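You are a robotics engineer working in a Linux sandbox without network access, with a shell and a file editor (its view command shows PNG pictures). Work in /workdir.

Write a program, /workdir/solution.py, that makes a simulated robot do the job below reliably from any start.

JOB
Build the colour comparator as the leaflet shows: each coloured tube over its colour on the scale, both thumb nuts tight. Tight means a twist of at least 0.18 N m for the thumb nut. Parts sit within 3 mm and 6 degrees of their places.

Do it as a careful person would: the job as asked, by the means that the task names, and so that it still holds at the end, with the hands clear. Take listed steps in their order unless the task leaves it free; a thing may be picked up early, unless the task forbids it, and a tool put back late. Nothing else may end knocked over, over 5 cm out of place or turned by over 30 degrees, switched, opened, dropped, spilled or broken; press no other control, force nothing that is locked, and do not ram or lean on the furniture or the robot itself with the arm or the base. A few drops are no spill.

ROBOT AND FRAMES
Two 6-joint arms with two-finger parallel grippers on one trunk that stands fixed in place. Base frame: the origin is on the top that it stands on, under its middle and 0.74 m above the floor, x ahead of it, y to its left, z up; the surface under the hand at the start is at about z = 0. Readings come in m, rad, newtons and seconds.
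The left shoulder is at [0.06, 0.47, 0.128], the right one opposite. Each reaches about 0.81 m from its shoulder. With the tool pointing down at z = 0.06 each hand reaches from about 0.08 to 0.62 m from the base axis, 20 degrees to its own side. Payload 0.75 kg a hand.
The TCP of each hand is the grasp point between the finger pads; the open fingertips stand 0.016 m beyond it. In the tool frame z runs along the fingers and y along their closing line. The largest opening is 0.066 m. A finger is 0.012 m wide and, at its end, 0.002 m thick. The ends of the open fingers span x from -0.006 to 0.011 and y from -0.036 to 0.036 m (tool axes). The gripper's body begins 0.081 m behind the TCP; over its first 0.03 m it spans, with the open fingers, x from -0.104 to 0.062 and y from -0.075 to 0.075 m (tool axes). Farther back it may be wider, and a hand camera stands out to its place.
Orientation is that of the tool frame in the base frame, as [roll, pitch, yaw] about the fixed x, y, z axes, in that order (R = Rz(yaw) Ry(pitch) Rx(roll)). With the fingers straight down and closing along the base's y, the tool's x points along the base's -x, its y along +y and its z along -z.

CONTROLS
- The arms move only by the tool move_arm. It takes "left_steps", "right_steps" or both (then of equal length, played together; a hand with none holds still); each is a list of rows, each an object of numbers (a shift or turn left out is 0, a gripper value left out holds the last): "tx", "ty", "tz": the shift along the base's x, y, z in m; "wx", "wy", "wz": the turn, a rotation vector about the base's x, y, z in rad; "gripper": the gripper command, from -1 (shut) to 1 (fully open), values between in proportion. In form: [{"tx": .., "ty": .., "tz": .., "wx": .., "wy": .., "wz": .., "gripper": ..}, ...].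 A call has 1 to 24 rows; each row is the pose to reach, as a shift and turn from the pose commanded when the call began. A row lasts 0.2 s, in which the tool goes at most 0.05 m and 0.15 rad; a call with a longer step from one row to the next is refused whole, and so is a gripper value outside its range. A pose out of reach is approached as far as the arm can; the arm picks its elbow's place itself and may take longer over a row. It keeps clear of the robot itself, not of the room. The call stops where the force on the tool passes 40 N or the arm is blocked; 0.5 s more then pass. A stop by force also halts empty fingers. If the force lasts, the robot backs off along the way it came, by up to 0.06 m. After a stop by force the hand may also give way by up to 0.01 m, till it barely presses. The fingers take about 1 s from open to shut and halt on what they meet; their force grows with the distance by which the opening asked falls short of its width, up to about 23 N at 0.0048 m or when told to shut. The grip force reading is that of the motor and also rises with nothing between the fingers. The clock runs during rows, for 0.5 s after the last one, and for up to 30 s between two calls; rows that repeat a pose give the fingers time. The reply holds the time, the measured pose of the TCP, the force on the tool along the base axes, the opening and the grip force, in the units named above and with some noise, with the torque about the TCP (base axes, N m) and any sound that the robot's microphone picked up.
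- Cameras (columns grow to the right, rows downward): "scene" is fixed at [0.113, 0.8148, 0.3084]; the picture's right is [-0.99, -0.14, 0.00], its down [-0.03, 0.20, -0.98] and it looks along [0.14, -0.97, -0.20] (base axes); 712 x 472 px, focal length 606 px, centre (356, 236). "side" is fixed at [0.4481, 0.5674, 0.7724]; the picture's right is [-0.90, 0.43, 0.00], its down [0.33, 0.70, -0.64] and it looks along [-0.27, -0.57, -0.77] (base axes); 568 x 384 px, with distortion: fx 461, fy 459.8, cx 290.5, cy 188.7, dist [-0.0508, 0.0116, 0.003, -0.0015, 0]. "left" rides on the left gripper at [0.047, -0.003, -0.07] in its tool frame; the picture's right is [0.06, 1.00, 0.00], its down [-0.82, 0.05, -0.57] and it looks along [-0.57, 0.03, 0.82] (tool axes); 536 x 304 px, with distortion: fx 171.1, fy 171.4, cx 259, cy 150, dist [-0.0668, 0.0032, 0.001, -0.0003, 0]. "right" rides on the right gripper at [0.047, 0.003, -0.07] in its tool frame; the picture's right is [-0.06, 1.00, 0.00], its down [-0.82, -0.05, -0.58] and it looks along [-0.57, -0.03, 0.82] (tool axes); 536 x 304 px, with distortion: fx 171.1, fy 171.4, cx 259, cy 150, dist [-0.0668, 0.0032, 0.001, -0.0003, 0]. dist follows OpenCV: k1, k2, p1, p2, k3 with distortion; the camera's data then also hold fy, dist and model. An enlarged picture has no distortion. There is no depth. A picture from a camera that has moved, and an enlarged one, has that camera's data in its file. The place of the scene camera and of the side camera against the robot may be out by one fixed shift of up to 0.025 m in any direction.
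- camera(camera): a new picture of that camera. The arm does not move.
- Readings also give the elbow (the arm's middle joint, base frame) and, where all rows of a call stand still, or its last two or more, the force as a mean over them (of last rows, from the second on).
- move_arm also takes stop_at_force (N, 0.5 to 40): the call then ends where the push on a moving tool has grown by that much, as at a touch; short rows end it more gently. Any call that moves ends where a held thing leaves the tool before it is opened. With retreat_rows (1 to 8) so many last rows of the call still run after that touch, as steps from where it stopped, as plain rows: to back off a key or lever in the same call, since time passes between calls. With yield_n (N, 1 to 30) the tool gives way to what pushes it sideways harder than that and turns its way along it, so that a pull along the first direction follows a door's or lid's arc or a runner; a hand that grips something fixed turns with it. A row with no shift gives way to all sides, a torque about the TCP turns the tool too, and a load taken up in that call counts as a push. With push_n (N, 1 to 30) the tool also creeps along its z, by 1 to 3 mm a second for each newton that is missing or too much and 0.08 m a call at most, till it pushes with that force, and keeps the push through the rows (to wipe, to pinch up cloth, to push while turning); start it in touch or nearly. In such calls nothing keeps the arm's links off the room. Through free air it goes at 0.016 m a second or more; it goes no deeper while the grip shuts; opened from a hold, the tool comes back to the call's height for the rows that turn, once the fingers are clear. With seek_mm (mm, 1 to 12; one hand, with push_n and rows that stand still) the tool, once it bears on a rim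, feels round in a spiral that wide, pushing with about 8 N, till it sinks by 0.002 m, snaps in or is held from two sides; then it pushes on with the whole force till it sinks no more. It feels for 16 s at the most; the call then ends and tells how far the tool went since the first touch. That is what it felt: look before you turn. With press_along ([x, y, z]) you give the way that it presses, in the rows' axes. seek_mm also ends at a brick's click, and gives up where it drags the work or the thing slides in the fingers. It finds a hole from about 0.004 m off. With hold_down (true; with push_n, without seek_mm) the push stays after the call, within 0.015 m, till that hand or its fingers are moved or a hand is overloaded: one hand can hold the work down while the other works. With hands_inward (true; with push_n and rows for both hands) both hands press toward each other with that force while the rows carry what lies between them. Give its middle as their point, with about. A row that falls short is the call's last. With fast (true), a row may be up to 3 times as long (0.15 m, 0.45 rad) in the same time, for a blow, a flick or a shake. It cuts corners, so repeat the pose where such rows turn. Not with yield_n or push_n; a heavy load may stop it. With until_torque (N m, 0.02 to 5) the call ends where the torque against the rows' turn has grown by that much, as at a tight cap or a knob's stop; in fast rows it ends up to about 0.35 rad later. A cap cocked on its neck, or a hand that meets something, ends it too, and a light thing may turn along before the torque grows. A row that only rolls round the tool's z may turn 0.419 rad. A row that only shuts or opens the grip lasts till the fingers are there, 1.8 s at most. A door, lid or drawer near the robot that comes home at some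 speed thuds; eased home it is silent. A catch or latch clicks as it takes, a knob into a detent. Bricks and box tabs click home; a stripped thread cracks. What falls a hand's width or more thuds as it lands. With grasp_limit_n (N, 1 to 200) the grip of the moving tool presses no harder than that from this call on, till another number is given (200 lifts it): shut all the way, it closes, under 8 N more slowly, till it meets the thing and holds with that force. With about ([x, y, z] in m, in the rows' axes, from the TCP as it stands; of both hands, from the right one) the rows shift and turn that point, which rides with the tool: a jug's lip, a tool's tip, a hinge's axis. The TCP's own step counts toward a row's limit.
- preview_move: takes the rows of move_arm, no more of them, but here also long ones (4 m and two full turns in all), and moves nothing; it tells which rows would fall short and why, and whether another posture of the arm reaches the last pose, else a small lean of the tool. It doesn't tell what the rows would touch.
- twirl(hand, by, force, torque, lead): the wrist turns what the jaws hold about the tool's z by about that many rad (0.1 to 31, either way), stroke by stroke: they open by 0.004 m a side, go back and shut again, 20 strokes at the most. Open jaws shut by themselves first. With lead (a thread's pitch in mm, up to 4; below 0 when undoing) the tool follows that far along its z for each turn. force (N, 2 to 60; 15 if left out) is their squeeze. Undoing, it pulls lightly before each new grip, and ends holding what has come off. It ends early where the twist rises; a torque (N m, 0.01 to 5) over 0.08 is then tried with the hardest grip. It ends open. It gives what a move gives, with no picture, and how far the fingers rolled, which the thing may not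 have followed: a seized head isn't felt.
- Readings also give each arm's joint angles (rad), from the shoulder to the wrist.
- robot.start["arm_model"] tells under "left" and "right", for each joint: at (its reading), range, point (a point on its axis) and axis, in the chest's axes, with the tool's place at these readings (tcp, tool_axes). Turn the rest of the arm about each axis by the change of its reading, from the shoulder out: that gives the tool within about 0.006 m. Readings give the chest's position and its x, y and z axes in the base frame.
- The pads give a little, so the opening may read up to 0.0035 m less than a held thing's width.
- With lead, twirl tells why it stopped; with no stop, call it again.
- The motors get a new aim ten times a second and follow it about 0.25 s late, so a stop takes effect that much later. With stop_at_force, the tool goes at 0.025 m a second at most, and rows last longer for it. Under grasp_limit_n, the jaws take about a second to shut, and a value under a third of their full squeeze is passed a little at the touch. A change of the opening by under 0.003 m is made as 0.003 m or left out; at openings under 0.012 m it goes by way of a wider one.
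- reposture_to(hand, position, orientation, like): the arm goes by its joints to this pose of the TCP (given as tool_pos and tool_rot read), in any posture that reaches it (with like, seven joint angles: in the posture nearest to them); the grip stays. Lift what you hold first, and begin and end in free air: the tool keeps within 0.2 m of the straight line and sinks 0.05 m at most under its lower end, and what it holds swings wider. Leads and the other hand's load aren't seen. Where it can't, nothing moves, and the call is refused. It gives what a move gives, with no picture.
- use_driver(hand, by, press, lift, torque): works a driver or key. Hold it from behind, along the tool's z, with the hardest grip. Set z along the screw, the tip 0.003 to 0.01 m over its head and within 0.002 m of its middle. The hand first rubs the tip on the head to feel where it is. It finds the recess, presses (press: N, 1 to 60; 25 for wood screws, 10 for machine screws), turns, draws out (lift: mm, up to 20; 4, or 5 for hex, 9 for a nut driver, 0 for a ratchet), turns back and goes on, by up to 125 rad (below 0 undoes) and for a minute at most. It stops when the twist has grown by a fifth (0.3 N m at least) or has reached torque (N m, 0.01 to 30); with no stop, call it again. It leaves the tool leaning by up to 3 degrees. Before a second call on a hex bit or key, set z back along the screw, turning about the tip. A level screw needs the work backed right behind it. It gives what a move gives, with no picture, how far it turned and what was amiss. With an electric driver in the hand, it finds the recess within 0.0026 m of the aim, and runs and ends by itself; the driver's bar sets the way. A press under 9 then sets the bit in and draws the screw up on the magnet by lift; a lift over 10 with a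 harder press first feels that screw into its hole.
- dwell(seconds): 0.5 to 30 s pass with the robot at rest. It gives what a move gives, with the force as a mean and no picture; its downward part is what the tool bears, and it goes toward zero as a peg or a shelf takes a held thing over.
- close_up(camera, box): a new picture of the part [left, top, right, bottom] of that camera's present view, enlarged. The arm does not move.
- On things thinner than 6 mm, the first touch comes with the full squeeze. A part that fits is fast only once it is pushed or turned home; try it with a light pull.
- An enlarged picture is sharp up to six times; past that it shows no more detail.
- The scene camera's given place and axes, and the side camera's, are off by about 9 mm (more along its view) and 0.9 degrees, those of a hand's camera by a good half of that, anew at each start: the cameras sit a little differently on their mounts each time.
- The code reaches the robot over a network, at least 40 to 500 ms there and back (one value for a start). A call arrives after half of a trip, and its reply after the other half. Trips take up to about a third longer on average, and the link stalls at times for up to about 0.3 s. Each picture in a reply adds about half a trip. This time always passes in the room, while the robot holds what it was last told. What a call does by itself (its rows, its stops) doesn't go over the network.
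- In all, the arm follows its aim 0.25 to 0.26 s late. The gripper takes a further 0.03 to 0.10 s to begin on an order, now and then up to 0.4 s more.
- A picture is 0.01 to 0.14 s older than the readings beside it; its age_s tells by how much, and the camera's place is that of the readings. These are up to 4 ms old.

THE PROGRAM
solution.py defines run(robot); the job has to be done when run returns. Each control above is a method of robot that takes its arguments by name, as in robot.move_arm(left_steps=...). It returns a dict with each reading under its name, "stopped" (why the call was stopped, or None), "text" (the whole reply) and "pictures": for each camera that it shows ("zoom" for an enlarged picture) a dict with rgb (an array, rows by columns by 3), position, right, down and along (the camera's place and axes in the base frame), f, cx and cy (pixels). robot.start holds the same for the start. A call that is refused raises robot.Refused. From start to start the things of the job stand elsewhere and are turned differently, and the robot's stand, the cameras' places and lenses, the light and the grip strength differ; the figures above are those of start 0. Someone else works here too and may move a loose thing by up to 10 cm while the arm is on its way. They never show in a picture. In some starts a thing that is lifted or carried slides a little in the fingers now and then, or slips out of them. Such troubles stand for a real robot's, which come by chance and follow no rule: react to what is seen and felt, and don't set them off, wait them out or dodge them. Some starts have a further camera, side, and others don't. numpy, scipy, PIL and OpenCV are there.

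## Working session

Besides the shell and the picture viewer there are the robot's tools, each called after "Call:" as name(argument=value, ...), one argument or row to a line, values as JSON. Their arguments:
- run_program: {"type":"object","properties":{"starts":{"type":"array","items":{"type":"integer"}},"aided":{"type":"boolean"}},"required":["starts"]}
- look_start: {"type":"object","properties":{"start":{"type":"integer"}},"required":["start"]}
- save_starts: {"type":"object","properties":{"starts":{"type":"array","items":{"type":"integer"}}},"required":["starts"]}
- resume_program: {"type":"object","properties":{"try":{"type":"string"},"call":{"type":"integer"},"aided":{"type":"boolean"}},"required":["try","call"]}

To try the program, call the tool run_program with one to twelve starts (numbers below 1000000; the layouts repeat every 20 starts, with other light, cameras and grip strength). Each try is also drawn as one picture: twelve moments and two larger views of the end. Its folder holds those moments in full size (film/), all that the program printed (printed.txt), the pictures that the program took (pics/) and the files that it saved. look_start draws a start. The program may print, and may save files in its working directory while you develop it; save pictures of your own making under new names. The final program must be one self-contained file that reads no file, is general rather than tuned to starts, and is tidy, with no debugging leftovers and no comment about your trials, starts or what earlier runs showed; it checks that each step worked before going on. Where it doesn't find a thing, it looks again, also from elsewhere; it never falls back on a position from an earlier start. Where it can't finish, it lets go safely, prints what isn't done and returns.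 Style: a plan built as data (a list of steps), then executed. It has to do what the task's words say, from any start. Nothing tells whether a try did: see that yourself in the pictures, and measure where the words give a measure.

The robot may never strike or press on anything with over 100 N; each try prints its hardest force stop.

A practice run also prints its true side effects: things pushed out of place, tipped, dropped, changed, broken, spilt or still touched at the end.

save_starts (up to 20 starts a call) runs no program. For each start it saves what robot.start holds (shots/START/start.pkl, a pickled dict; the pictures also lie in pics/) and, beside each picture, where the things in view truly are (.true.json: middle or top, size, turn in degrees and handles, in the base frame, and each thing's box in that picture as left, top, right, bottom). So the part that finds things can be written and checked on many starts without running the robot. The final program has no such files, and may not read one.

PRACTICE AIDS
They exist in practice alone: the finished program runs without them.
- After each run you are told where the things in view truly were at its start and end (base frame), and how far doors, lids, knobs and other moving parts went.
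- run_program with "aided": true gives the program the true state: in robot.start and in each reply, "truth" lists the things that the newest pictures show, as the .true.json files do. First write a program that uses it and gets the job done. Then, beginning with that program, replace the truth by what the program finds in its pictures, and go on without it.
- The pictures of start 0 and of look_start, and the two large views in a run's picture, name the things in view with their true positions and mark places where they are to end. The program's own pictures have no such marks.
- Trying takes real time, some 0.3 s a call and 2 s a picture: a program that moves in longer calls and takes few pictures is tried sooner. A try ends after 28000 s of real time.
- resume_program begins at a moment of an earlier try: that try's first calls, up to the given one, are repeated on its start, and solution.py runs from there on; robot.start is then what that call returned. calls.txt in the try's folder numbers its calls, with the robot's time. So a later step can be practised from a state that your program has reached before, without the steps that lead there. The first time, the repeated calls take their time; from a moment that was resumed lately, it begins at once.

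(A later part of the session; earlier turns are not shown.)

```bash
cd /workdir && cat src/i_job.py src/d_arm.py
```

```text
# ---------------------------------------------------------------- the job

class Job(Handler):
    """The kit of the colour comparator, and the actions that the plan is made of."""

    TRIES = 7

    def __init__(self, robot):
        super().__init__(robot)
        self.leaflet = self.add("leaflet", leaflet_shape())
        self.block = self.add("comparator block", block_shape())
        self.rack = self.add("tube rack", rack_shape())
        rest = self.add("parts rest", rest_shape())
        self.add_part("top bar", BAR, Seat.on(rest, (0, 0, 14), FLAT), spread_of(0.3, (0.2, 0.05, 0.1)))
        self.add_part("screen", SCREEN, Seat.on(rest, (0, 48, 4), CLIPS), spread_of(0.3, (1, 0.05, 0.1)))
        self.tubes = [self.add_part("long cell", CELL, Seat.on(self.rack, (x, y, RACK_FLOOR_Z), RACK_HOLE),
                                    spread_of(0.3, (0.4, 0.4, 0.01))) for x, y in RACK_HOLES]
        nuts = [self.add_part("thumb nut", NUT, Seat(None, np.eye(4), FLAT), np.zeros(6)) for _ in range(2)]
        self.sought = {self.leaflet: Sought("pale", 0.35, (-126, -53), xs=(0.38, 0.72), ys=(-0.22, 0.22), back=0),
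                       self.block: Sought("dark", 0.3, (0, 180), turned(0, 180)),
                       self.rack: Sought("grey", 0.3, (0, 90), turned(0, 90)),
                       rest: Sought("grey", 0.25, (0, 360), turned(0, 180)),
                       **dict.fromkeys(nuts, Sought("brass", 0.08, alike=toppled(NUT.shape), ys=(-0.58, 0.58)))}
        self.lost = list(self.sought)
        self.seats, self.chosen = {}, {}

    # -- finding

    def look_around(self):
        for arm in self.arms:
            self.register(arm, self.photograph(arm), arm.fingers, tries=12)
            arm.synchronise()
        self.survey()

    def find_leaflet(self):
        """The leaflet is only in the way, as are the wall and whatever else stands in line with its back."""
        self.lose(self.leaflet)
        places = self.candidates(self.leaflet)
        if not places:
            self.survey(stray=1)
            raise Trouble("the leaflet was not found")
        self.leaflet.put(None, places[0], np.zeros(6))
        self.lost.remove(self.leaflet)
        x = places[0][0, 3] / MM
        self.background.shape = boxes_shape(((x + 25, 2000), (-900, 900), (0, 150)),
                                            ((x + 100, 2000), (-900, 900), (0, 900)))

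    def find_all(self, name):
        for thing in [thing for thing in self.lost if thing.name == name]:
            self.find(thing)

    def calibrate_arm(self, name):
        self.calibrate(self.left if name == "left" else self.right, self.block)

    def sort_tubes(self):
        """Name the tubes in the rack by their colours; the two clear ones are the long cells."""
        caps = [[(x + dx, y + dy, RACK_FLOOR_Z + TUBE_LENGTH - 3) for dx in (-4, 0, 4) for dy in (-4, 0, 4)]
                for x, y in RACK_HOLES]
        for colour, index in self.read_colours(self.rack, caps, (0, 0, 1)).items():
            tube = self.tubes[index]
            tube.name, tube.kind, tube.shape = f"{colour} tube", TUBE, TUBE.shape

    def read_scale(self):
        """Learn from the scale which pocket takes which colour, and lay out all seats on the block."""
        patches = [[(x + dx, SCALE_Y, SCALE_Z + dz) for dx in (-4, 4) for dz in np.arange(-3, 3.1, 0.5)] for x in POCKET_X]
        places = {colour: ((POCKET_X[index], ROW_Y, FLOOR_Z), POCKET)
                  for colour, index in self.read_colours(self.block, patches, (0, -0.77, 0.64)).items()}
        note('scale', [(name, place[0][0]) for name, place in places.items()], [tube.name for tube in self.tubes])
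        places.update({"slot": ((0, SLOT_Y, FLOOR_Z), SLOT),
                       "posts": ((0, ROW_Y, BAR_Z), STUDS),
                       "left stud": ((-STUD_X, ROW_Y, BAR_Z + BAR_HEIGHT + THREAD_START), THREAD),
                       "right stud": ((STUD_X, ROW_Y, BAR_Z + BAR_HEIGHT + THREAD_START), THREAD),
                       "test": ((CELL_X[0], ROW_Y, FLOOR_Z), BAR_HOLE),
                       "blank": ((CELL_X[1], ROW_Y, FLOOR_Z), BAR_HOLE)})
        self.seats = {name: Seat.on(self.block, *place) for name, place in places.items()}

    # -- building

    def install(self, name, place):
        """Put a part of this name, the handier if there are two, into its place on the block."""
        seat = self.seats[place]
        if place not in self.chosen:
            parts = [thing for thing in self.things if thing.name == name and thing not in self.chosen.values()]
            self.chosen[place] = min(parts, key=lambda part: len(parts) > 1 and self.choose_grasp(part, seat)[0])
        self.transfer(self.chosen[place], seat)

    def screw_tight(self, place):
        nut, seat = self.chosen[place], self.seats[place]
        if nut.parent is not self.block:
            self.transfer(nut, seat)
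        Tightening(self, nut, replace(seat, local=seat.local @ shift(z=-THREAD_START * MM))).run()

    # -- troubles

    def perform(self, step):
        """Carry a step out. After a trouble, take stock and try again, in other postures."""
        for arm in self.arms:
            arm.shunned = []
        for attempt in range(self.TRIES):
            try:
                if attempt:
                    self.recover(grasp_anew=attempt % 2 == 0)
                return step.action(self, *step.arguments)
            except (Trouble, self.robot.Refused) as trouble:
                note('TROUBLE', trouble)
                print("trouble:", trouble)  # dev
                if attempt == self.TRIES - 1:
                    raise Trouble(str(trouble)) from trouble
                for arm in self.arms:
                    arm.shunned.append(arm.q)

    def recover(self, grasp_anew):
        for arm in self.arms:
            self.withdraw(arm)
        if self.doubted:
            self.stand_back()
        for thing in list(self.doubted):
            self.find_again(thing)
        for arm in self.arms:
            if arm.held and grasp_anew:
                self.place(arm, arm.held.seat)

    def give_up(self):
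        """Put what is in hand back, or else down on the bench, and take the hands clear."""
        self.doubted = []
        for arm in self.arms:
            for leave in (lambda: self.place(arm, arm.held.seat), lambda: self.set_down(arm, arm.position())):
                with suppress(Trouble, self.robot.Refused):
                    self.withdraw(arm)
                    if arm.held:
                        leave()
        with suppress(Trouble, self.robot.Refused):
            self.stand_back()


@dataclass(frozen=True)
class Step:
    goal: str
    action: object
    arguments: tuple = ()


PLAN = [
    Step("look the bench over", Job.look_around),
    Step("find the leaflet", Job.find_leaflet),
    Step("find the comparator block", Job.find_all, ("comparator block",)),
    *(Step(f"calibrate the {name} arm", Job.calibrate_arm, (name,)) for name in ("left", "right")),
    Step("place the leaflet more exactly", Job.find_leaflet),
    *(Step(f"find each {name}", Job.find_all, (name,)) for name in ("tube rack", "parts rest", "thumb nut")),
    Step("tell the tubes apart", Job.sort_tubes),
    Step("read the colour scale", Job.read_scale),
    Step("stand the screen in its slot", Job.install, ("screen", "slot")),
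    *(Step(f"put the {colour} tube over its colour", Job.install, (f"{colour} tube", colour)) for colour in HUES),
    Step("lay the top bar on the posts", Job.install, ("top bar", "posts")),
    Step("set a thumb nut on the left stud", Job.install, ("thumb nut", "left stud")),
    Step("screw the left thumb nut tight", Job.screw_tight, ("left stud",)),
    Step("set a thumb nut on the right stud", Job.install, ("thumb nut", "right stud")),
    Step("screw the right thumb nut tight", Job.screw_tight, ("right stud",)),
    Step("put a long cell in at TEST", Job.install, ("long cell", "test")),
    Step("put a long cell in at BLANK", Job.install, ("long cell", "blank")),
    Step("take the hands clear", Job.stand_back),
]


def run(robot):
    job = Job(robot)
    for number, step in enumerate(PLAN):
        note('STEP', step.goal)
        try:
            job.perform(step)
        except Trouble as trouble:
            job.give_up()
            print(f"Stopped: {trouble}. Not done: " + "; ".join(left.goal for left in PLAN[number:]) + ".")
            return
    print("The colour comparator is built.")


# ---------------------------------------------------------------- arms

JOINTS = [0, 1, 3, 4, 5, 6]
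FULL_GAP = 66 * MM


class Trouble(Exception):
    """Something did not work out as planned."""


class NoWay(Trouble):
    """An arm has stayed where it was, for want of a free way."""


def likeness(joints, postures):
    """A penalty for each row of joint angles that is near one of these postures."""
    return sum(3 * np.exp(-np.square(joints - q).sum(1) / 1.5) for q in postures)


class Kinematics:
    """Closed-form kinematics of one arm; its joint angles are signed so that both arms are alike."""

    MASSES = ((1, 0.8, 0.7), (2, 0.32, 0.5), (2, 0.41, 0.85), (4, 0.12, 0.35), (5, 0.6, 0.5))

    def __init__(self, model, chest):
        points = np.array(model["point"])[JOINTS] + chest
        side = np.sign(model["axis"][0][2])
        self.signs = np.array([side, 1, 1, side, 1, side])
        self.limits = np.array(model["range"])[JOINTS]
        angles = np.array(model["at"])[JOINTS] * self.signs
        self.shoulder = points[1]
        upper = turn(2, -angles[0]) @ (points[2] - points[1])
        self.upper, self.crank = np.linalg.norm(upper), np.arctan2(upper[0], upper[2]) - angles[1]
        self.forearm = np.linalg.norm(points[4] - points[2])
        self.hand = np.linalg.norm(np.array(model["tcp"]) + chest - points[4])

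    def links(self, q):
        """Poses of the upper arm, the forearm and the tool."""
        q = np.moveaxis(q, -1, 0)
        upper = pose(turn(2, q[0]) @ turn(1, q[1] + self.crank), self.shoulder)
        forearm = upper @ pose(turn(1, q[2] - self.crank), (0, 0, self.upper))
        wrist = pose(turn(2, q[3]) @ turn(1, q[4]) @ turn(2, q[5]), (0, 0, self.forearm))
        return upper, forearm, forearm @ wrist @ shift(z=self.hand)

    def forward(self, q):
        return self.links(q)[2]

    def inverse(self, tool):
        """Joint angles for tool poses, and how much room is left to the ends of reach and range (rad)."""
        wrist = tool[..., :3, 3] - self.hand * tool[..., :3, 2] - self.shoulder
        out, span = np.hypot(wrist[..., 0], wrist[..., 1]), np.linalg.norm(wrist, axis=-1)
        cosine = (span ** 2 - self.upper ** 2 - self.forearm ** 2) / (2 * self.upper * self.forearm)
        bend = np.arccos(np.clip(cosine, -1, 1))
        waist = np.arctan2(wrist[..., 1], wrist[..., 0])
        slope = np.arctan2(out, wrist[..., 2]) - np.arctan2(self.forearm * np.sin(bend),
                                                           self.upper + self.forearm * np.cos(bend))
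        rest = turn(1, -slope - bend) @ turn(2, -waist) @ tool[..., :3, :3]
        q = np.stack([waist, slope - self.crank, bend + self.crank,
                      np.arctan2(rest[..., 1, 2], rest[..., 0, 2]), np.arccos(np.clip(rest[..., 2, 2], -1, 1)),
                      np.arctan2(rest[..., 2, 1], -rest[..., 2, 0])], -1)
        room = np.minimum(q - self.limits[:, 0], self.limits[:, 1] - q).min(-1)
        return q, np.min([room, bend - 0.12, q[..., 4] - 0.3, 1.9 - np.abs(q[..., 3]), out * 5 - 0.4], 0)

    def axes(self, q):
        """The tool pose, and a point and the direction of each joint's axis."""
        upper, forearm, tool = self.links(q)
        wrist = apply(forearm, (0, 0, self.forearm))
        pitch = forearm[:3, :3] @ turn(2, q[3])[:, 1]
        return (tool, np.array([self.shoulder, self.shoulder, forearm[:3, 3], wrist, wrist, wrist]),
                np.array([(0, 0, 1), upper[:3, 1], upper[:3, 1], forearm[:3, 2], pitch, tool[:3, 2]]))

    def jacobian(self, q):
        """Twist of the tool, in its own axes, for a turn of each joint."""
        tool, points, axes = self.axes(q)
        return np.vstack([(np.cross(axes, tool[:3, 3] - points) @ tool[:3, :3]).T, (axes @ tool[:3, :3]).T])

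    def gravity(self, q):
        """Torque of the arm's weight about each joint."""
        tool, points, axes = self.axes(q)
        spans = {1: points[1:3], 2: points[2:4], 4: (points[4], tool[:3, 3]), 5: (points[4], apply(tool, (-0.024, 0, 0)))}
        torque = np.zeros(6)
        for joint, mass, share in self.MASSES:
            centre = spans[joint][0] + share * (spans[joint][1] - spans[joint][0])
            arm, axis = centre - points[:joint + 1], axes[:joint + 1]
            torque[:joint + 1] += 9.81 * mass * (axis[:, 1] * arm[:, 0] - axis[:, 0] * arm[:, 1])
        return torque


class Arm(Frame):
    """An arm: as a frame it is the true tool pose, estimated from the joint readings and their errors."""

    SAG = 2.4e-3
    FRICTION = np.array([2, 13, 9, 3, 6, 5]) * 1e-3
    WANDER = np.array([0.8, 1.5, 1.5, 2, 2.5, 2]) * 1e-3

    def __init__(self, robot, estimator, name):
        start = robot.start
        foot = Frame(estimator, None, np.eye(4), spread_of(0.5, (0.15, 0.15, 0.05)))
        super().__init__(estimator, foot, np.eye(4), shape=PALM, name=name)
        self.robot = robot
        self.kin = Kinematics(start["arm_model"][name], np.round(start["chest position"], 3))
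        self.offsets = estimator.reserve(np.array([10, 12, 12, 20, 40, 40]) * 1e-3)
        self.give = estimator.reserve(np.array([0, 2, 4, 10, 12, 5]) * 1e-3)
        self.wander = estimator.reserve(self.WANDER)
        self.fingers = [Frame(estimator, self, np.eye(4), shape=finger_shape(side), name="finger") for side in (-1, 1)]
        self.limbs = [Frame(estimator, None, np.eye(4), shape=link_shape(300, 35), name="limb") for _ in range(2)]
        self.q = self.load = self.gap = self.held = self.partner = None
        self.shunned = []
        self.read(start)
        mount = inv(self.kin.forward(self.q)) @ camera_pose(start["pictures"][name])
        self.camera = Frame(estimator, self, mount, spread_of((4, 4, 7), 0.45))
        self.aim = self.q - self.SAG * self.load
        self.trail = np.array([self.FRICTION, -self.FRICTION])

    def body(self):
        return [self, *self.fingers, *self.limbs]

    def errors(self, load):
        state = self.filter.state
        return state[self.offsets] + state[self.give] * load + state[self.wander]

    def joints(self):
        return self.q + self.errors(self.load)

    def relative(self):
        return self.kin.forward(self.joints())

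    def camera_at(self, q):
        """The true pose of the hand camera at other readings of the joints."""
        return self.parent.pose() @ self.kin.forward(q + self.errors(self.kin.gravity(q))) @ self.camera.relative()

    def locate(self):
        place, jacobian = super().locate()
        joints = self.kin.jacobian(self.joints())
        jacobian[:, self.offsets] = jacobian[:, self.wander] = joints
        jacobian[:, self.give] = joints * self.load
        return place, jacobian

    def read(self, reply):
        roll, pitch, yaw = reply[self.name + "_tool_rot"]
        self.stand_at(pose(turn(2, yaw) @ turn(1, pitch) @ turn(0, roll), reply[self.name + "_tool_pos"]))
        self.gap = reply[self.name + "_finger_gap"]
        for side, finger in zip((-1, 1), self.fingers):
            finger.local = shift(y=side * self.gap / 2)

    def read_both(self, reply):
        """An arm at rest creeps, so its readings count as well."""
        self.read(reply)
        self.partner.read(reply)

    def stand_at(self, reading):
        q = self.kin.inverse(reading)[0]
        if self.q is not None:
            keep = np.exp(-np.linalg.norm(q - self.q) / 0.6)
            self.filter.blur(self.wander, self.WANDER * np.sqrt(1 - keep ** 2), keep)
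        self.q, self.load = q, self.kin.gravity(q)
        for limb, place in zip(self.limbs, self.kin.links(q)):
            limb.local = place

    def solve(self, tools):
        """True joint angles for true tool poses, with the room left."""
        return self.kin.inverse(inv(self.parent.pose()) @ tools)

    def aims_for(self, tools):
        """Joint commands that bring the true tool along these poses, despite sag and friction."""
        aims, goals, at = [], [], self.q
        trail = self.q - self.aim - self.SAG * self.load
        for q in self.solve(tools)[0]:
            load = self.kin.gravity(q)
            goal = q - self.errors(load)
            moves = np.abs(goal - at) > 1e-3
            trail = np.where(moves, np.where(goal > at, self.trail[1], self.trail[0]), trail)
            at = np.where(moves, goal, at)
            aims.append(at - self.SAG * load - trail)
            goals.append(at)
        return np.array(aims), np.array(goals)

    def steps(self, aims, gap=None):
        """The argument of a call that leads through these joint commands."""
        begin, rows = self.kin.forward(self.aim), []
        for tool in self.kin.forward(aims):
            step = np.r_[tool[:3, 3] - begin[:3, 3], rotation_vector(tool[:3, :3] @ begin[:3, :3].T)]
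            rows.append(dict(zip(("tx", "ty", "tz", "wx", "wy", "wz"), step.tolist())))
            if gap is not None:
                rows[-1]["gripper"] = float(np.clip(2 * gap / FULL_GAP - 1, -1, 1))
        return {self.name + "_steps": rows}

    def accepts(self, tools):
        """Whether the robot's own guard would let the arm pass along these true tool poses."""
        tools = tools[np.unique(np.linspace(len(tools) - 1, 0, 24).astype(int))]
        with suppress(self.robot.Refused):
            return "would meet" not in self.robot.preview_move(**self.steps(self.aims_for(tools)[0]))["text"]
        return True

    def send(self, aims, gap=None, **options):
        reply = self.robot.move_arm(**self.steps(aims, gap), **options)
        self.aim = aims[-1]
        self.read_both(reply)
        return reply

    def follow(self, tools, speed=0.2, rest=0, free=True):
        """Move along true tool poses, easing in and out. In free air, learn how the joints trail."""
        aims, goals = self.aims_for(np.reshape(tools, (-1, 4, 4)))
        aims, goals = np.vstack([self.aim, aims]), np.vstack([self.q, goals])
        places = self.kin.forward(aims)
        steps = [max(np.linalg.norm(twist[:3]), 0.3 * np.linalg.norm(twist[3:]), 0.25 * np.abs(change).max(), 1e-6)
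                 for twist, change in zip(map(to_twist, inv(places[:-1]) @ places[1:]), np.diff(aims, axis=0))]
        way = np.r_[0, np.cumsum(steps)]
        count = int(way[-1] / (0.2 * speed)) + 1
        pace = np.minimum(np.minimum(np.arange(count + 2) + 1.5, np.arange(count + 2)[::-1] + 0.7) / 3, 1)
        pace = pace if count > 2 else np.ones(count)
        marks = np.r_[np.cumsum(pace) / pace.sum(), np.ones(rest)] * way[-1]
        rows = np.transpose([np.interp(marks, way, column) for column in aims.T])
        for first in range(0, len(rows), 24):
            reply = self.send(rows[first:first + 24])
            if reply["stopped"] or "out of reach" in reply["text"]:
                self.shunned.append(goals[-1])
                note(reply["text"].split("out of reach")[-1][:150])
                self.synchronise()
                raise Trouble(f"the {self.name} arm did not get through: {reply['stopped'] or 'out of reach'}")
        if free:
            self.learn_trail(goals)

    def slide(self, tool, speed, free=False):
        self.follow(straight(self.pose(), tool), speed, rest=1, free=free)

    def learn_trail(self, goals):
        trail = self.q - self.aim - self.SAG * self.load
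        for joint, column in enumerate(goals.T):
            earlier = column[np.abs(column - column[-1]) > 4e-3]
            if len(earlier):
                forward = int(column[-1] > earlier[-1])
                self.trail[forward, joint] += 0.35 * np.clip(trail[joint] - self.trail[forward, joint], -0.01, 0.01)

    def take_up_slack(self):
        """After a call that chose its own end, take the command to lie where the arm rests."""
        self.aim = self.q - self.SAG * self.load

    def synchronise(self):
        """In free air, give the present pose as an absolute command, so that the command is known again."""
        self.take_up_slack()
        tool = self.kin.forward(self.aim)
        angles = [np.arctan2(tool[2, 1], tool[2, 2]), -np.arcsin(tool[2, 0]), heading(tool)]
        like = np.insert(self.q * self.kin.signs, 2, 0)
        with suppress(self.robot.Refused):
            self.read_both(self.robot.reposture_to(hand=self.name, position=tool[:3, 3].tolist(),
                                                   orientation=[float(a) for a in angles], like=like.tolist()))

    def relax(self):
        """Take the allowance for friction out of the command, so that shaking does not make the arm creep."""
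        self.send(np.tile(self.q - self.SAG * self.load, (2, 1)))

    def grip(self, gap, **options):
        self.send(np.tile(self.aim, (2, 1)), gap, **options)

    def roll(self, angle, step, **options):
        """Turn only the last joint to this angle, by at most step a row. Returns the last reply."""
        count = int(abs(angle - self.aim[5]) / step) + 1
        aims = np.tile(self.aim, (count, 1))
        aims[:, 5] = np.linspace(self.aim[5], angle, count + 1)[1:]
        for first in range(0, count, 24):
            reply = self.send(aims[first:first + 24], **options)
            if reply["stopped"]:
                self.take_up_slack()
                break
        return reply
```

```bash
cd /workdir && cat src/f_scene.py src/g_survey.py
```

```text
# ---------------------------------------------------------------- the scene: looking and moving

def wrist_coordinates(kin, tool):
    """Distance, bearing and height of the wrist, and the tool's yaw from that bearing, its tilt and its roll."""
    x, y, z = tool[:3, 3] - kin.hand * tool[:3, 2] - kin.shoulder
    upright = tool[:3, :3] @ turn(1, np.pi)
    return np.array([np.hypot(x, y), np.arctan2(y, x), z, wrap(heading(upright) - np.arctan2(y, x)),
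                     np.arcsin(upright[2, 0]), np.arctan2(upright[2, 1], upright[2, 2])])


def tools_at(kin, coordinates):
    out, bearing, height, yaw, tilt, roll = np.moveaxis(coordinates, -1, 0)
    rotation = turn(2, bearing + yaw) @ turn(1, -tilt) @ turn(0, roll) @ turn(1, np.pi)
    wrist = np.stack([out * np.cos(bearing), out * np.sin(bearing), height], -1) + kin.shoulder
    return pose(rotation, wrist + kin.hand * rotation[..., 2])


class Scene:
    """What is known of the bench, and the looks and moves that use and improve it."""

    PICTURE_NOISE = spread_of(0.12, 0.08)
    TRANSIT_MARGIN, ARM_MARGIN = 14 * MM, 15 * MM

    def __init__(self, robot):
        self.robot, self.filter, self.random = robot, Filter(), np.random.default_rng(0)
        self.arms = self.left, self.right = [Arm(robot, self.filter, name) for name in ("left", "right")]
        self.left.partner, self.right.partner = self.right, self.left
        self.lenses = {arm: View(robot.start["pictures"][arm.name]) for arm in self.arms}
        self.things, self.lost, self.doubted = [], [], []
        self.stand = self.fixture(stand_shape([arm.kin.shoulder for arm in self.arms]))
        self.low_air = self.fixture(boxes_shape(((-50, 600), (-600, 600), (0, 130))))
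        self.background = self.fixture(boxes_shape(((410, 900), (-900, 900), (0, 270))))

    def fixture(self, shape):
        return Frame(self.filter, None, np.eye(4), shape=shape)

    def add(self, name, shape):
        self.things.append(Frame(self.filter, None, np.eye(4), np.zeros(6), shape, name))
        return self.things[-1]

    def add_part(self, name, kind, seat, sigmas):
        self.things.append(Part(self.filter, name, kind, seat, sigmas))
        return self.things[-1]

    def riders(self, holder):
        """The holder, if it is a thing, and all things that move with it."""
        return [thing for thing in self.things if thing.rides_on(holder)]

    def located(self):
        return [thing for thing in self.things if not any(thing.rides_on(lost) for lost in self.lost)]

    def surroundings(self, arm):
        """Everything with a shape that does not move with this arm."""
        return [thing for thing in self.located() if not thing.rides_on(arm)] + [self.stand] + arm.partner.body()

    def keep_out(self):
        """Zones that the arms stay out of: the back of the bench, and the low air while a thing may be anywhere."""
        return [self.background, self.low_air] if self.lost or self.doubted else [self.background]

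    # -- looking

    def places_from(self, arm, tool=None):
        """Poses of all shapes in the axes of this arm's camera, now or with its tool at another pose."""
        back = inv((arm.pose() if tool is None else tool) @ arm.camera.relative())
        return {**self.foreground(arm), **{frame: back @ frame.pose() for frame in self.surroundings(arm)}}

    def foreground(self, arm):
        """Poses of the fingers and of what they hold, in the axes of their camera."""
        back = inv(arm.camera.pose())
        return {frame: back @ frame.pose() for frame in arm.fingers + self.riders(arm)}

    def photograph(self, arm, spots=()):
        """A picture from a hand, and an enlarged one of each spot (centre, radius) that is in view."""
        views = [View(self.robot.camera(camera=arm.name)["pictures"][arm.name])]
        for centre, radius in spots:
            centre = apply(inv(arm.camera.pose()), centre)
            if views[0].shows(centre, -10):
                box = views[0].zoom_box(centre, radius)
                views.append(View(self.robot.close_up(camera=arm.name, box=box)["pictures"]["zoom"]))
        return views

    def fit(self, arm, views, frames, tries):
        _, jacobian = self.filter.predict(arm.camera, frames)
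        spread = jacobian @ self.filter.cov @ jacobian.T + np.diag(np.tile(self.PICTURE_NOISE, len(frames)) ** 2)
        return EdgeFit(views, frames, self.places_from(arm), spread).solve(tries, self.random)

    def fuse(self, arm, frames, fit):
        self.filter.update(arm.camera, frames, fit.poses, fit.info, fit.pull, np.tile(self.PICTURE_NOISE, len(frames)))

    def register(self, arm, views, frames, tries=4, share=0.5):
        """Fit frames to the views and fuse those of which at least this share of the edges agrees. Returns those."""
        while frames:
            fit = self.fit(arm, views, frames, tries)
            needed = np.maximum(share, [frame.shape.clarity - 0.08 for frame in frames])
            merit = np.minimum(fit.agreement[:, 0] / needed, fit.agreement[:, 1] / (needed - 0.35))
            if merit.min() >= 1:
                self.fuse(arm, frames, fit)
                break
            frames = [frame for frame, value in zip(frames, merit) if value > merit.min()]
        return frames

    def look(self, arm, frames, spots=(), **options):
        return self.register(arm, self.photograph(arm, spots), frames, **options)

    def viewpoints(self, arm, target, distances):
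        """Reachable tool poses from which the camera sees the target past the fingertips."""
        yaw, tilt, distance, slant = grid(np.arange(-180, 180, 24) * DEG, np.arange(-20, 81, 20) * DEG,
                                          distances, np.array([8, 24]) * DEG)
        rotation = pointing(yaw, tilt)
        sight = np.c_[-np.sin(slant), 0 * slant, np.cos(slant)] * distance[:, None] + arm.camera.relative()[:3, 3]
        tools = pose(rotation, target - (rotation @ sight[..., None])[..., 0])
        return tools[arm.solve(tools)[1] > 0.12]

    def view_merit(self, arm, tool, frames):
        """How well a picture from this tool pose would fix the poses of the frames."""
        places, merit = self.places_from(arm, tool), 0
        scale = np.diag(spread_of(1, 0.5))
        for frame in frames:
            _, _, rows, tolerance = self.lenses[arm].edge_rows(places[frame], *unhidden_edges(frame, places))
            rows = rows / tolerance[:, None] @ scale
            doubt = np.diag(np.linalg.inv(np.eye(6) + rows.T @ rows))
            merit -= np.log(doubt[:2].sum() if isinstance(frame, Part) and frame.kind.round else doubt.sum())
        return merit

    def go_to_view(self, arm, target, frames, distances=(0.17, 0.23, 0.3), unlike=(), side=(0, 0, 0)):
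        """Move to a good place to see the frames from: toward this side of them, in no posture like those in unlike."""
        def facing(tools):
            sight = apply(tools, arm.camera.relative()[:3, 3]) - target
            return sight @ side / np.linalg.norm(sight, axis=1)

        tools = self.viewpoints(arm, target, distances)
        tools = tools[np.argsort(0.05 * self.random.random(len(tools)) - facing(tools))[:300]]
        tools = tools[self.clearance(arm, tools) > 20 * MM][:90]
        if arm.partner.held:
            tools = tools[self.clearance(arm, shift(z=0.05) @ tools) > 20 * MM]
        merit = np.array([self.view_merit(arm, tool, frames) for tool in tools]) + 15 * facing(tools)
        joints = arm.solve(tools)[0]
        merit -= 0.12 * np.abs(joints - arm.q).max(-1, initial=0) + likeness(joints, [*unlike, *arm.shunned])
        self.go_to_any(arm, tools[np.argsort(-merit)], rest=2)

    # -- moving

    def clearance(self, arm, tools, gap=None, carrying=None, ignore=()):
        """Spare distance of the arm from everything else with its tool at each pose; at most 0.04 m."""
        if not len(tools):
            return np.zeros(0)
        gap = arm.gap if gap is None else gap
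        if carrying is None:
            carrying = [(arm.held, arm.held.relative())] if arm.held else []
        parts = [(arm.shape.skin, 6 * MM)] + [(finger.shape.skin + (0, side * gap / 2, 0), 0)
                                              for side, finger in zip((-1, 1), arm.fingers)]
        parts += [(apply(local, thing.shape.skin), 0) for thing, local in carrying]
        upper, forearm, _ = arm.kin.links(arm.solve(tools)[0])
        bone = np.c_[np.zeros((11, 2)), np.linspace(0, 0.3, 11)]
        points = np.concatenate([apply(tools, np.vstack([skin for skin, _ in parts])),
                                 apply(forearm, bone), apply(upper, bone[8:])], 1)
        padding = np.concatenate([np.full(len(skin), pad) for skin, pad in parts] + [np.full(14, 50 * MM)])
        spare = np.minimum((points[..., 2] - padding).min(1), 0.04)
        low, high = points.min(1) - 0.11, points.max(1) + 0.11
        for frame in self.surroundings(arm) + self.keep_out():
            if frame in ignore or any(frame is thing for thing, _ in carrying):
                continue
            place = frame.pose()
            corners = apply(place, frame.shape.corners)
            near = np.flatnonzero((low < corners.max(0)).all(1) & (high > corners.min(0)).all(1))
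            if len(near):
                local = apply(inv(place), points[near].reshape(-1, 3))
                pads = np.tile(padding, len(near)) + self.ARM_MARGIN * (frame in arm.partner.body())
                rows = np.repeat(near, len(padding))
                beyond = np.maximum(frame.shape.low - local, local - frame.shape.high)
                close = np.maximum(np.maximum(beyond[:, 0], beyond[:, 1]), beyond[:, 2]) - pads < spare[rows]
                if close.any():
                    np.minimum.at(spare, rows[close], frame.shape.distance(local[close]) - pads[close])
        return spare

    def route(self, arm, goal):
        """Tool poses along a free way to the goal, or None."""
        kin, start = arm.kin, arm.pose()
        first, last = wrist_coordinates(kin, start), wrist_coordinates(kin, goal)
        ignore = [self.low_air] if self.clearance(arm, start[None]) < 0 else []
        ends = self.clearance(arm, np.array([start, goal]), ignore=ignore)

        def raised(point, height, pull):
            out = min(point[0] - pull, np.sqrt(max((kin.upper + kin.forearm - 0.012) ** 2 - height ** 2, 0)))
            return np.r_[max(out, min(point[0], 0.2)), point[1], height, point[3:]]

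        top = max(first[2], last[2])
        options = [[]] + [[raised(first, top + rise, pull), raised(last, top + rise, pull)]
                          for pull in (0, 0.08, 0.18, -0.07) for rise in (0, 0.025, 0.06, 0.1, 0.16)]
        for _ in range(25):
            rise, pull = self.random.uniform((0, -0.08), (0.2, 0.2))
            middle = (first + last) / 2 * (1, 1, 1, 1, self.random.uniform(), 1)
            middle += self.random.normal(size=6) * (0.05, 0.3, 0, 0.5, 0, 0)
            options.append([raised(first, first[2] + rise / 2, pull / 2), raised(middle, top + rise, pull),
                            raised(last, last[2] + rise / 2, pull / 2)])
        for vias in options:
            corners = np.array([first, *vias, last])
            way = np.r_[0, np.cumsum(np.linalg.norm(np.diff(corners, axis=0) * (1, 0.5, 1, 0.15, 0.25, 0.25), axis=1) + 1e-6)]
            marks = np.linspace(0, way[-1], int(way[-1] / 0.015) + 2)[1:]
            tools = tools_at(kin, np.transpose([np.interp(marks, way, column) for column in corners.T]))
            joints, room = arm.solve(np.vstack([[start], tools]))
            if room.min() < min(0.02, room[0] - 0.01) or np.abs(np.diff(joints, axis=0)).max() > 0.4:
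                continue
            away = np.array([marks, way[-1] - marks])
            needed = (np.minimum(ends, 8 * MM)[:, None] - 2 * MM + 0.2 * (away - 0.06).clip(0)).min(0)
            needed = np.minimum(needed, self.TRANSIT_MARGIN)
            if all((self.clearance(arm, tools[k::3], ignore=ignore) >= needed[k::3]).all() for k in range(3)):
                return tools
        return None

    def go_to_any(self, arm, goals, rest=0, depth=0):
        """Go to the first goal that has a free way, with room to sink on by depth. Returns its index."""
        for index, goal in enumerate(goals[:8]):
            tools = self.route(arm, goal)
            if tools is not None and arm.accepts(np.vstack([tools, [shift(z=-depth) @ goal]])):
                arm.follow(tools, rest=rest)
                return index
            note('no way', tools is not None and 'refused')
            arm.shunned.append(arm.solve(goal)[0])
        raise NoWay(f"the {arm.name} arm found no free way")

    def go_to(self, arm, goal, rest=0):
        self.go_to_any(arm, [goal], rest)

    def park(self, arm):
        """Draw an arm back to its own side, high above the bench."""
        side = np.sign(arm.kin.shoulder[1])
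        goals = tools_at(arm.kin, np.array([(out, -side * bearing, 0.34, 0, 0, 0)
                                            for out, bearing in ((0.24, 0.25), (0.2, 0.6), (0.2, 0))]))
        if np.linalg.norm(goals[0, :3, 3] - arm.position()) > 0.03:
            self.go_to_any(arm, goals[self.clearance(arm, goals) > 20 * MM])

    def make_way(self, arm):
        """Park the other arm; if this one stands in its way, draw this one back first."""
        try:
            self.park(arm.partner)
        except Trouble:
            self.park(arm)
            self.park(arm.partner)

    def stand_back(self):
        self.make_way(self.left)
        self.park(self.left)


# ---------------------------------------------------------------- finding things

def ramp(value, low, high):
    return np.clip((value - low) / (high - low), 0, 1)


class TopView:
    """Pictures from above, fused into maps of how dark, grey, pale and brassy each spot is against the bench."""

    STEP = 4 * MM
    X, Y = np.meshgrid(np.arange(-0.1, 0.85, STEP), np.arange(-0.6, 0.6, STEP), indexing="ij")
    POINTS = np.c_[X.ravel(), Y.ravel(), np.full(X.size, 10 * MM)]
    BENCH = (X > 0.05) & (X < 0.4) & (np.abs(Y) < 0.45)

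    def __init__(self, shots, known):
        """Each shot is (arm, joint readings, view, foreground). What known things cover is left blank."""
        total, weights = np.zeros((4, *self.X.shape)), 1e-3
        for arm, q, view, foreground in shots:
            camera = arm.camera_at(q)
            points = apply(inv(camera), self.POINTS)
            clear = unhidden(points, view.shows(points), foreground, 3 * MM)
            colour = np.log(view.sample(view.project(points).reshape(*self.X.shape, 2)) + 10)
            colour -= np.median(colour[self.BENCH & clear.reshape(self.X.shape)], axis=0)
            warmth, dark = colour[..., 0] - colour[..., 2], ramp(-colour.mean(2), 0.6, 1.0)
            clear = unhidden(points, clear, {frame: inv(camera) @ frame.pose() for frame in known}, 7 * MM)
            weight = (clear * (camera[2, 3] / np.linalg.norm(points, axis=1)) ** 6).reshape(self.X.shape)
            total += weight * np.array([dark, ramp(-warmth, 0.04, 0.11) * (1 - dark),
                                        ramp(-warmth, -0.08, 0.08), ramp(warmth, 0.12, 0.35)])
            weights = weights + weight
        self.cues = dict(zip(("dark", "grey", "pale", "brass"), np.float32(total / weights)))

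    def stencil(self, frames, back):
        """Weights that add up the rim of the frames' footprint, less the bench round it, about the first frame."""
        half = int(max(frame.shape.radius for frame in frames) / self.STEP) + 7
        steps = np.arange(-half, half + 1) * self.STEP
        points = apply(frames[0].pose(), np.transpose(grid(steps, steps, (3 * MM, 10 * MM, 18 * MM))))
        distance = np.min([frame.shape.distance(apply(inv(frame.pose()), points)) for frame in frames], 0)
        covered = distance.reshape(len(steps), len(steps), -1).min(2) < 0
        depth, away = (distance_transform_edt(mask) * self.STEP for mask in (covered, ~covered))
        inside, around = np.array([covered & (depth < 30 * MM), (away > 5 * MM) & (away < 22 * MM)]) & (steps < back)
        return np.float32(inside / inside.sum() - around / around.sum())

    def matches(self, frames, sought):
        """The likeliest places of the first frame, which carries the others, the best first."""
        stencil = self.stencil(frames, sought.back)
        middle = (len(stencil) // 2,) * 2
        yaws = np.arange(*sought.yaws, 3)
        scores = np.array([cv2.filter2D(self.cues[sought.cue], -1, borderType=cv2.BORDER_CONSTANT,
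                                        kernel=cv2.warpAffine(stencil, cv2.getRotationMatrix2D(middle, yaw, 1), stencil.shape))
                           for yaw in yaws.tolist()])
        region = (self.X > sought.xs[0]) & (self.X < sought.xs[1]) & (self.Y > sought.ys[0]) & (self.Y < sought.ys[1])
        score, places = scores.max(0) * region, []
        while score.max() > sought.least and len(places) < 4:
            at = np.unravel_index(score.argmax(), score.shape)
            places.append(on_table(self.X[at], self.Y[at], yaws[scores[:, at[0], at[1]].argmax()] * DEG))
            note('match', frames[0].name, '%.2f' % score.max(), mmdeg(places[-1])[[0, 1, 5]])
            score[np.hypot(self.X - self.X[at], self.Y - self.Y[at]) < 20 * MM + len(stencil) * self.STEP / 5] = 0
        return places


def turned(*yaws):
    """Guesses (pose, spread) for a thing that stands flat on the bench, turned by one of these angles in degrees."""
    return tuple((on_table(0, 0, yaw * DEG), spread_of((15, 12, 0.2), (0.05, 0.05, 4))) for yaw in yaws)


def toppled(shape):
    """Guesses for a nut: flat on the bench, leaning on something, tipped onto its hub's rim, on edge, or upside down."""
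    guesses = [(np.eye(4), spread_of((8, 8, 0.2), 0.05))]
    for tilt, count in ((0, 1), (48, 8), (90, 8), (180, 1)):
        for yaw in np.arange(count) * 2 * np.pi / count:
            place = pose(turn(2, yaw) @ turn(1, tilt * DEG)) @ shift(*-shape.centre)
            guesses.append((shift(z=-apply(place, shape.corners)[:, 2].min()) @ place, spread_of((7, 7, 5), (12, 12, 0.05))))
    return tuple(guesses)


@dataclass(frozen=True)
class Sought:
    """How a thing shows in the top view: its cue, the least score, the range of its turn (degrees), the
    guesses that look alike from afar, the part of the bench where it may stand, and up to which y of its
    own its outline can be seen."""

    cue: str
    least: float
    yaws: tuple = (0, 1)
    alike: tuple = turned(0)
    xs: tuple = (-0.05, 0.62)
    ys: tuple = (-0.5, 0.5)
    back: float = np.inf

    def near(self, place):
        """The same for a thing that has been moved a little from a known place, and may carry parts by now."""
        (x, y), yaw = place[:2, 3], heading(place) / DEG
        return replace(self, least=0.12, yaws=(yaw - 42, yaw + 43), alike=turned(0),
                       xs=(x - 0.14, x + 0.14), ys=(y - 0.14, y + 0.14))


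class Surveyor(Scene):
    """Finds the things on the bench."""

    STATIONS = ((0.22, 0.75, 0.38, 0, -0.2, 0), (0.4, 1.15, 0.36, -0.95, -0.2, 0),
                (0.37, 0.7, 0.37, 0.75, -0.15, 0), (0.42, 0.9, 0.36, -2.2, -0.1, 0))
    NUDGE = spread_of((3, 3, 0), (0, 0, 1))

    def __init__(self, robot):
        super().__init__(robot)
        self.shots, self.sought = [], {}

    def free_arm(self, point):
        """The arm that is nearer to the point, unless it holds something."""
        arm = self.left if point[1] > 0 else self.right
        return arm.partner if arm.held else arm

    def lose(self, thing):
        if thing not in self.lost:
            self.lost.append(thing)

    def missing(self, thing):
        """The trouble of not seeing a thing where it should be; it is in doubt from now on, as is what it stands in."""
        if thing.parent not in self.arms:
            self.doubted += [frame for frame in (thing.parent, thing) if frame and frame not in self.doubted]
        return Trouble(f"the {thing.name} is not seen where it should be")

    def survey(self, stray=0.0):
        """Take pictures of the whole bench from above, from the usual stations or from some way off them."""
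        self.shots = []
        for arm in self.arms:
            self.make_way(arm)
            mirror = -np.sign(arm.kin.shoulder[1]) * np.array([0, 1, 0, 1, 0, 0]) + (1, 0, 1, 0, 1, 1)
            for station in self.STATIONS:
                stations = station + stray * self.random.uniform(-1, 1, (6, 6)) * (0.04, 0.2, 0, 0.7, 0, 0)
                with suppress(NoWay):
                    self.go_to_any(arm, tools_at(arm.kin, stations * mirror), rest=2)
                    self.shots.append((arm, arm.q, self.photograph(arm)[0], self.foreground(arm)))

    def candidates(self, thing):
        return TopView(self.shots, self.located() + [self.stand]).matches(self.riders(thing), self.sought[thing])

    def find(self, thing):
        """Find a lost thing in the survey, and make sure of it by a close look."""
        for place in self.candidates(thing):
            self.lost.remove(thing)
            self.doubted.append(thing)
            try:
                found = self.confirm_at(thing, place)
            except Trouble:
                found = False
            self.doubted.pop()
            if found:
                return
            self.lost.append(thing)
        self.survey(stray=1)
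        raise Trouble(f"the {thing.name} was not found")

    def find_again(self, thing):
        """See whether a doubted thing still stands where it stood. If not, and it shows from above, search for it."""
        if thing not in self.lost:
            if thing.parent is None:
                found = self.confirm_at(thing, on_table(*thing.position()[:2], heading(thing.pose())))
            else:
                found = self.confirm_in(thing, thing.seat)
            if not found and thing in self.sought:
                self.lose(thing)
                self.survey()
        if thing in self.lost:
            self.find(thing)
        self.doubted.remove(thing)

    def confirm_at(self, thing, place):
        """Whether the thing is seen on the bench at about this place."""
        sought = self.sought[thing]
        if isinstance(thing, Part):
            thing.seat = Seat(None, place, FLAT)
        found = self.confirm(thing, None, [(place @ local, spread) for local, spread in sought.alike])
        if found and not isinstance(thing, Part):
            self.sought[thing] = sought.near(thing.pose())
        return found

    def confirm_in(self, part, seat):
        """Whether the part is seen in the seat, or stuck on its way in."""
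        stuck = [(seat.local @ stop, spread_of((2, 2, 4), (3, 3, 1))) for stop in seat.entry.stops()]
        return self.confirm(part, seat.holder, [(seat.local, part.kind.seated)] + stuck)

    def confirm(self, thing, parent, guesses):
        """Take up that guess (pose on the parent, spread) from which the edges of the thing, and of long parts
        on it, fit best. The first guess is favoured, and stays if two views show none. Tells whether one did."""
        thing.put(parent, *guesses[0])
        target = apply(thing.pose(), thing.shape.centre * (1, 1, 0.6))
        frames = [rider for rider in self.riders(thing) if rider is thing or rider.kind in (BAR, SCREEN)]
        spots = thing.spots() if parent else [(target, max(frame.shape.radius for frame in frames) + 25 * MM)]
        arm, postures = self.free_arm(target), []
        self.make_way(arm)
        for _ in range(2):
            self.go_to_view(arm, target, frames + [parent] * bool(parent), (0.22, 0.27, 0.32), postures, side=(0, 0, 0.3))
            postures.append(arm.q)
            views, fits = self.photograph(arm, spots), []
            if parent:
                parent.blur(self.NUDGE)
                self.register(arm, views, [parent], 16)
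            for guess in guesses:
                thing.put(parent, *guess)
                fits.append(self.fit(arm, views, frames, max(160 // (len(guesses) + 1), 10)))
            best = np.argmax([fit.clarity - 0.05 * (fit is not fits[0]) for fit in fits])
            note('confirm', thing.name, best, np.array([fit.clarity for fit in fits]))
            if fits[best].clarity > thing.shape.clarity:
                thing.put(parent, *guesses[best])
                self.fuse(arm, frames, fits[best])
                return True
            thing.put(parent, *guesses[0])
        return False

    def calibrate(self, arm, landmark):
        """Learn the errors of an arm's readings from views of one thing in several postures."""
        self.make_way(arm)
        postures, fused = [], 0
        while fused < 4:
            if len(postures) == 10:
                raise self.missing(landmark)
            self.go_to_view(arm, landmark.position((0, 0, 40)), [landmark], (0.19, 0.25) if fused else (0.26, 0.32), postures)
            postures.append(arm.q)
            fused += landmark in self.look(arm, [landmark] + arm.fingers, tries=14, share=0.62)

    def read_colours(self, holder, patches, side):
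        """Which colour each patch, some points on the holder, shows from this side of it."""
        patches = np.array(patches) * MM
        target, postures = apply(holder.pose(), patches.mean((0, 1))), []
        arm = self.free_arm(target)
        for arm in (arm, arm.partner) * 2:
            self.make_way(arm)
            self.go_to_view(arm, target, [holder], unlike=postures, side=holder.pose()[:3, :3] @ side)
            postures.append(arm.q)
            views = self.photograph(arm, [(target, 0.1)])
            if self.register(arm, views, [holder]):
                place = inv(arm.camera.pose()) @ holder.pose()
                samples = [views[-1].strongest_colour(apply(place, patch)) for patch in patches]
                note('colours', holder.name, np.array(samples).T)
                if names := name_colours(samples):
                    return names
        self.doubted.append(holder)
        raise Trouble(f"the colours on the {holder.name} could not be told apart")
```

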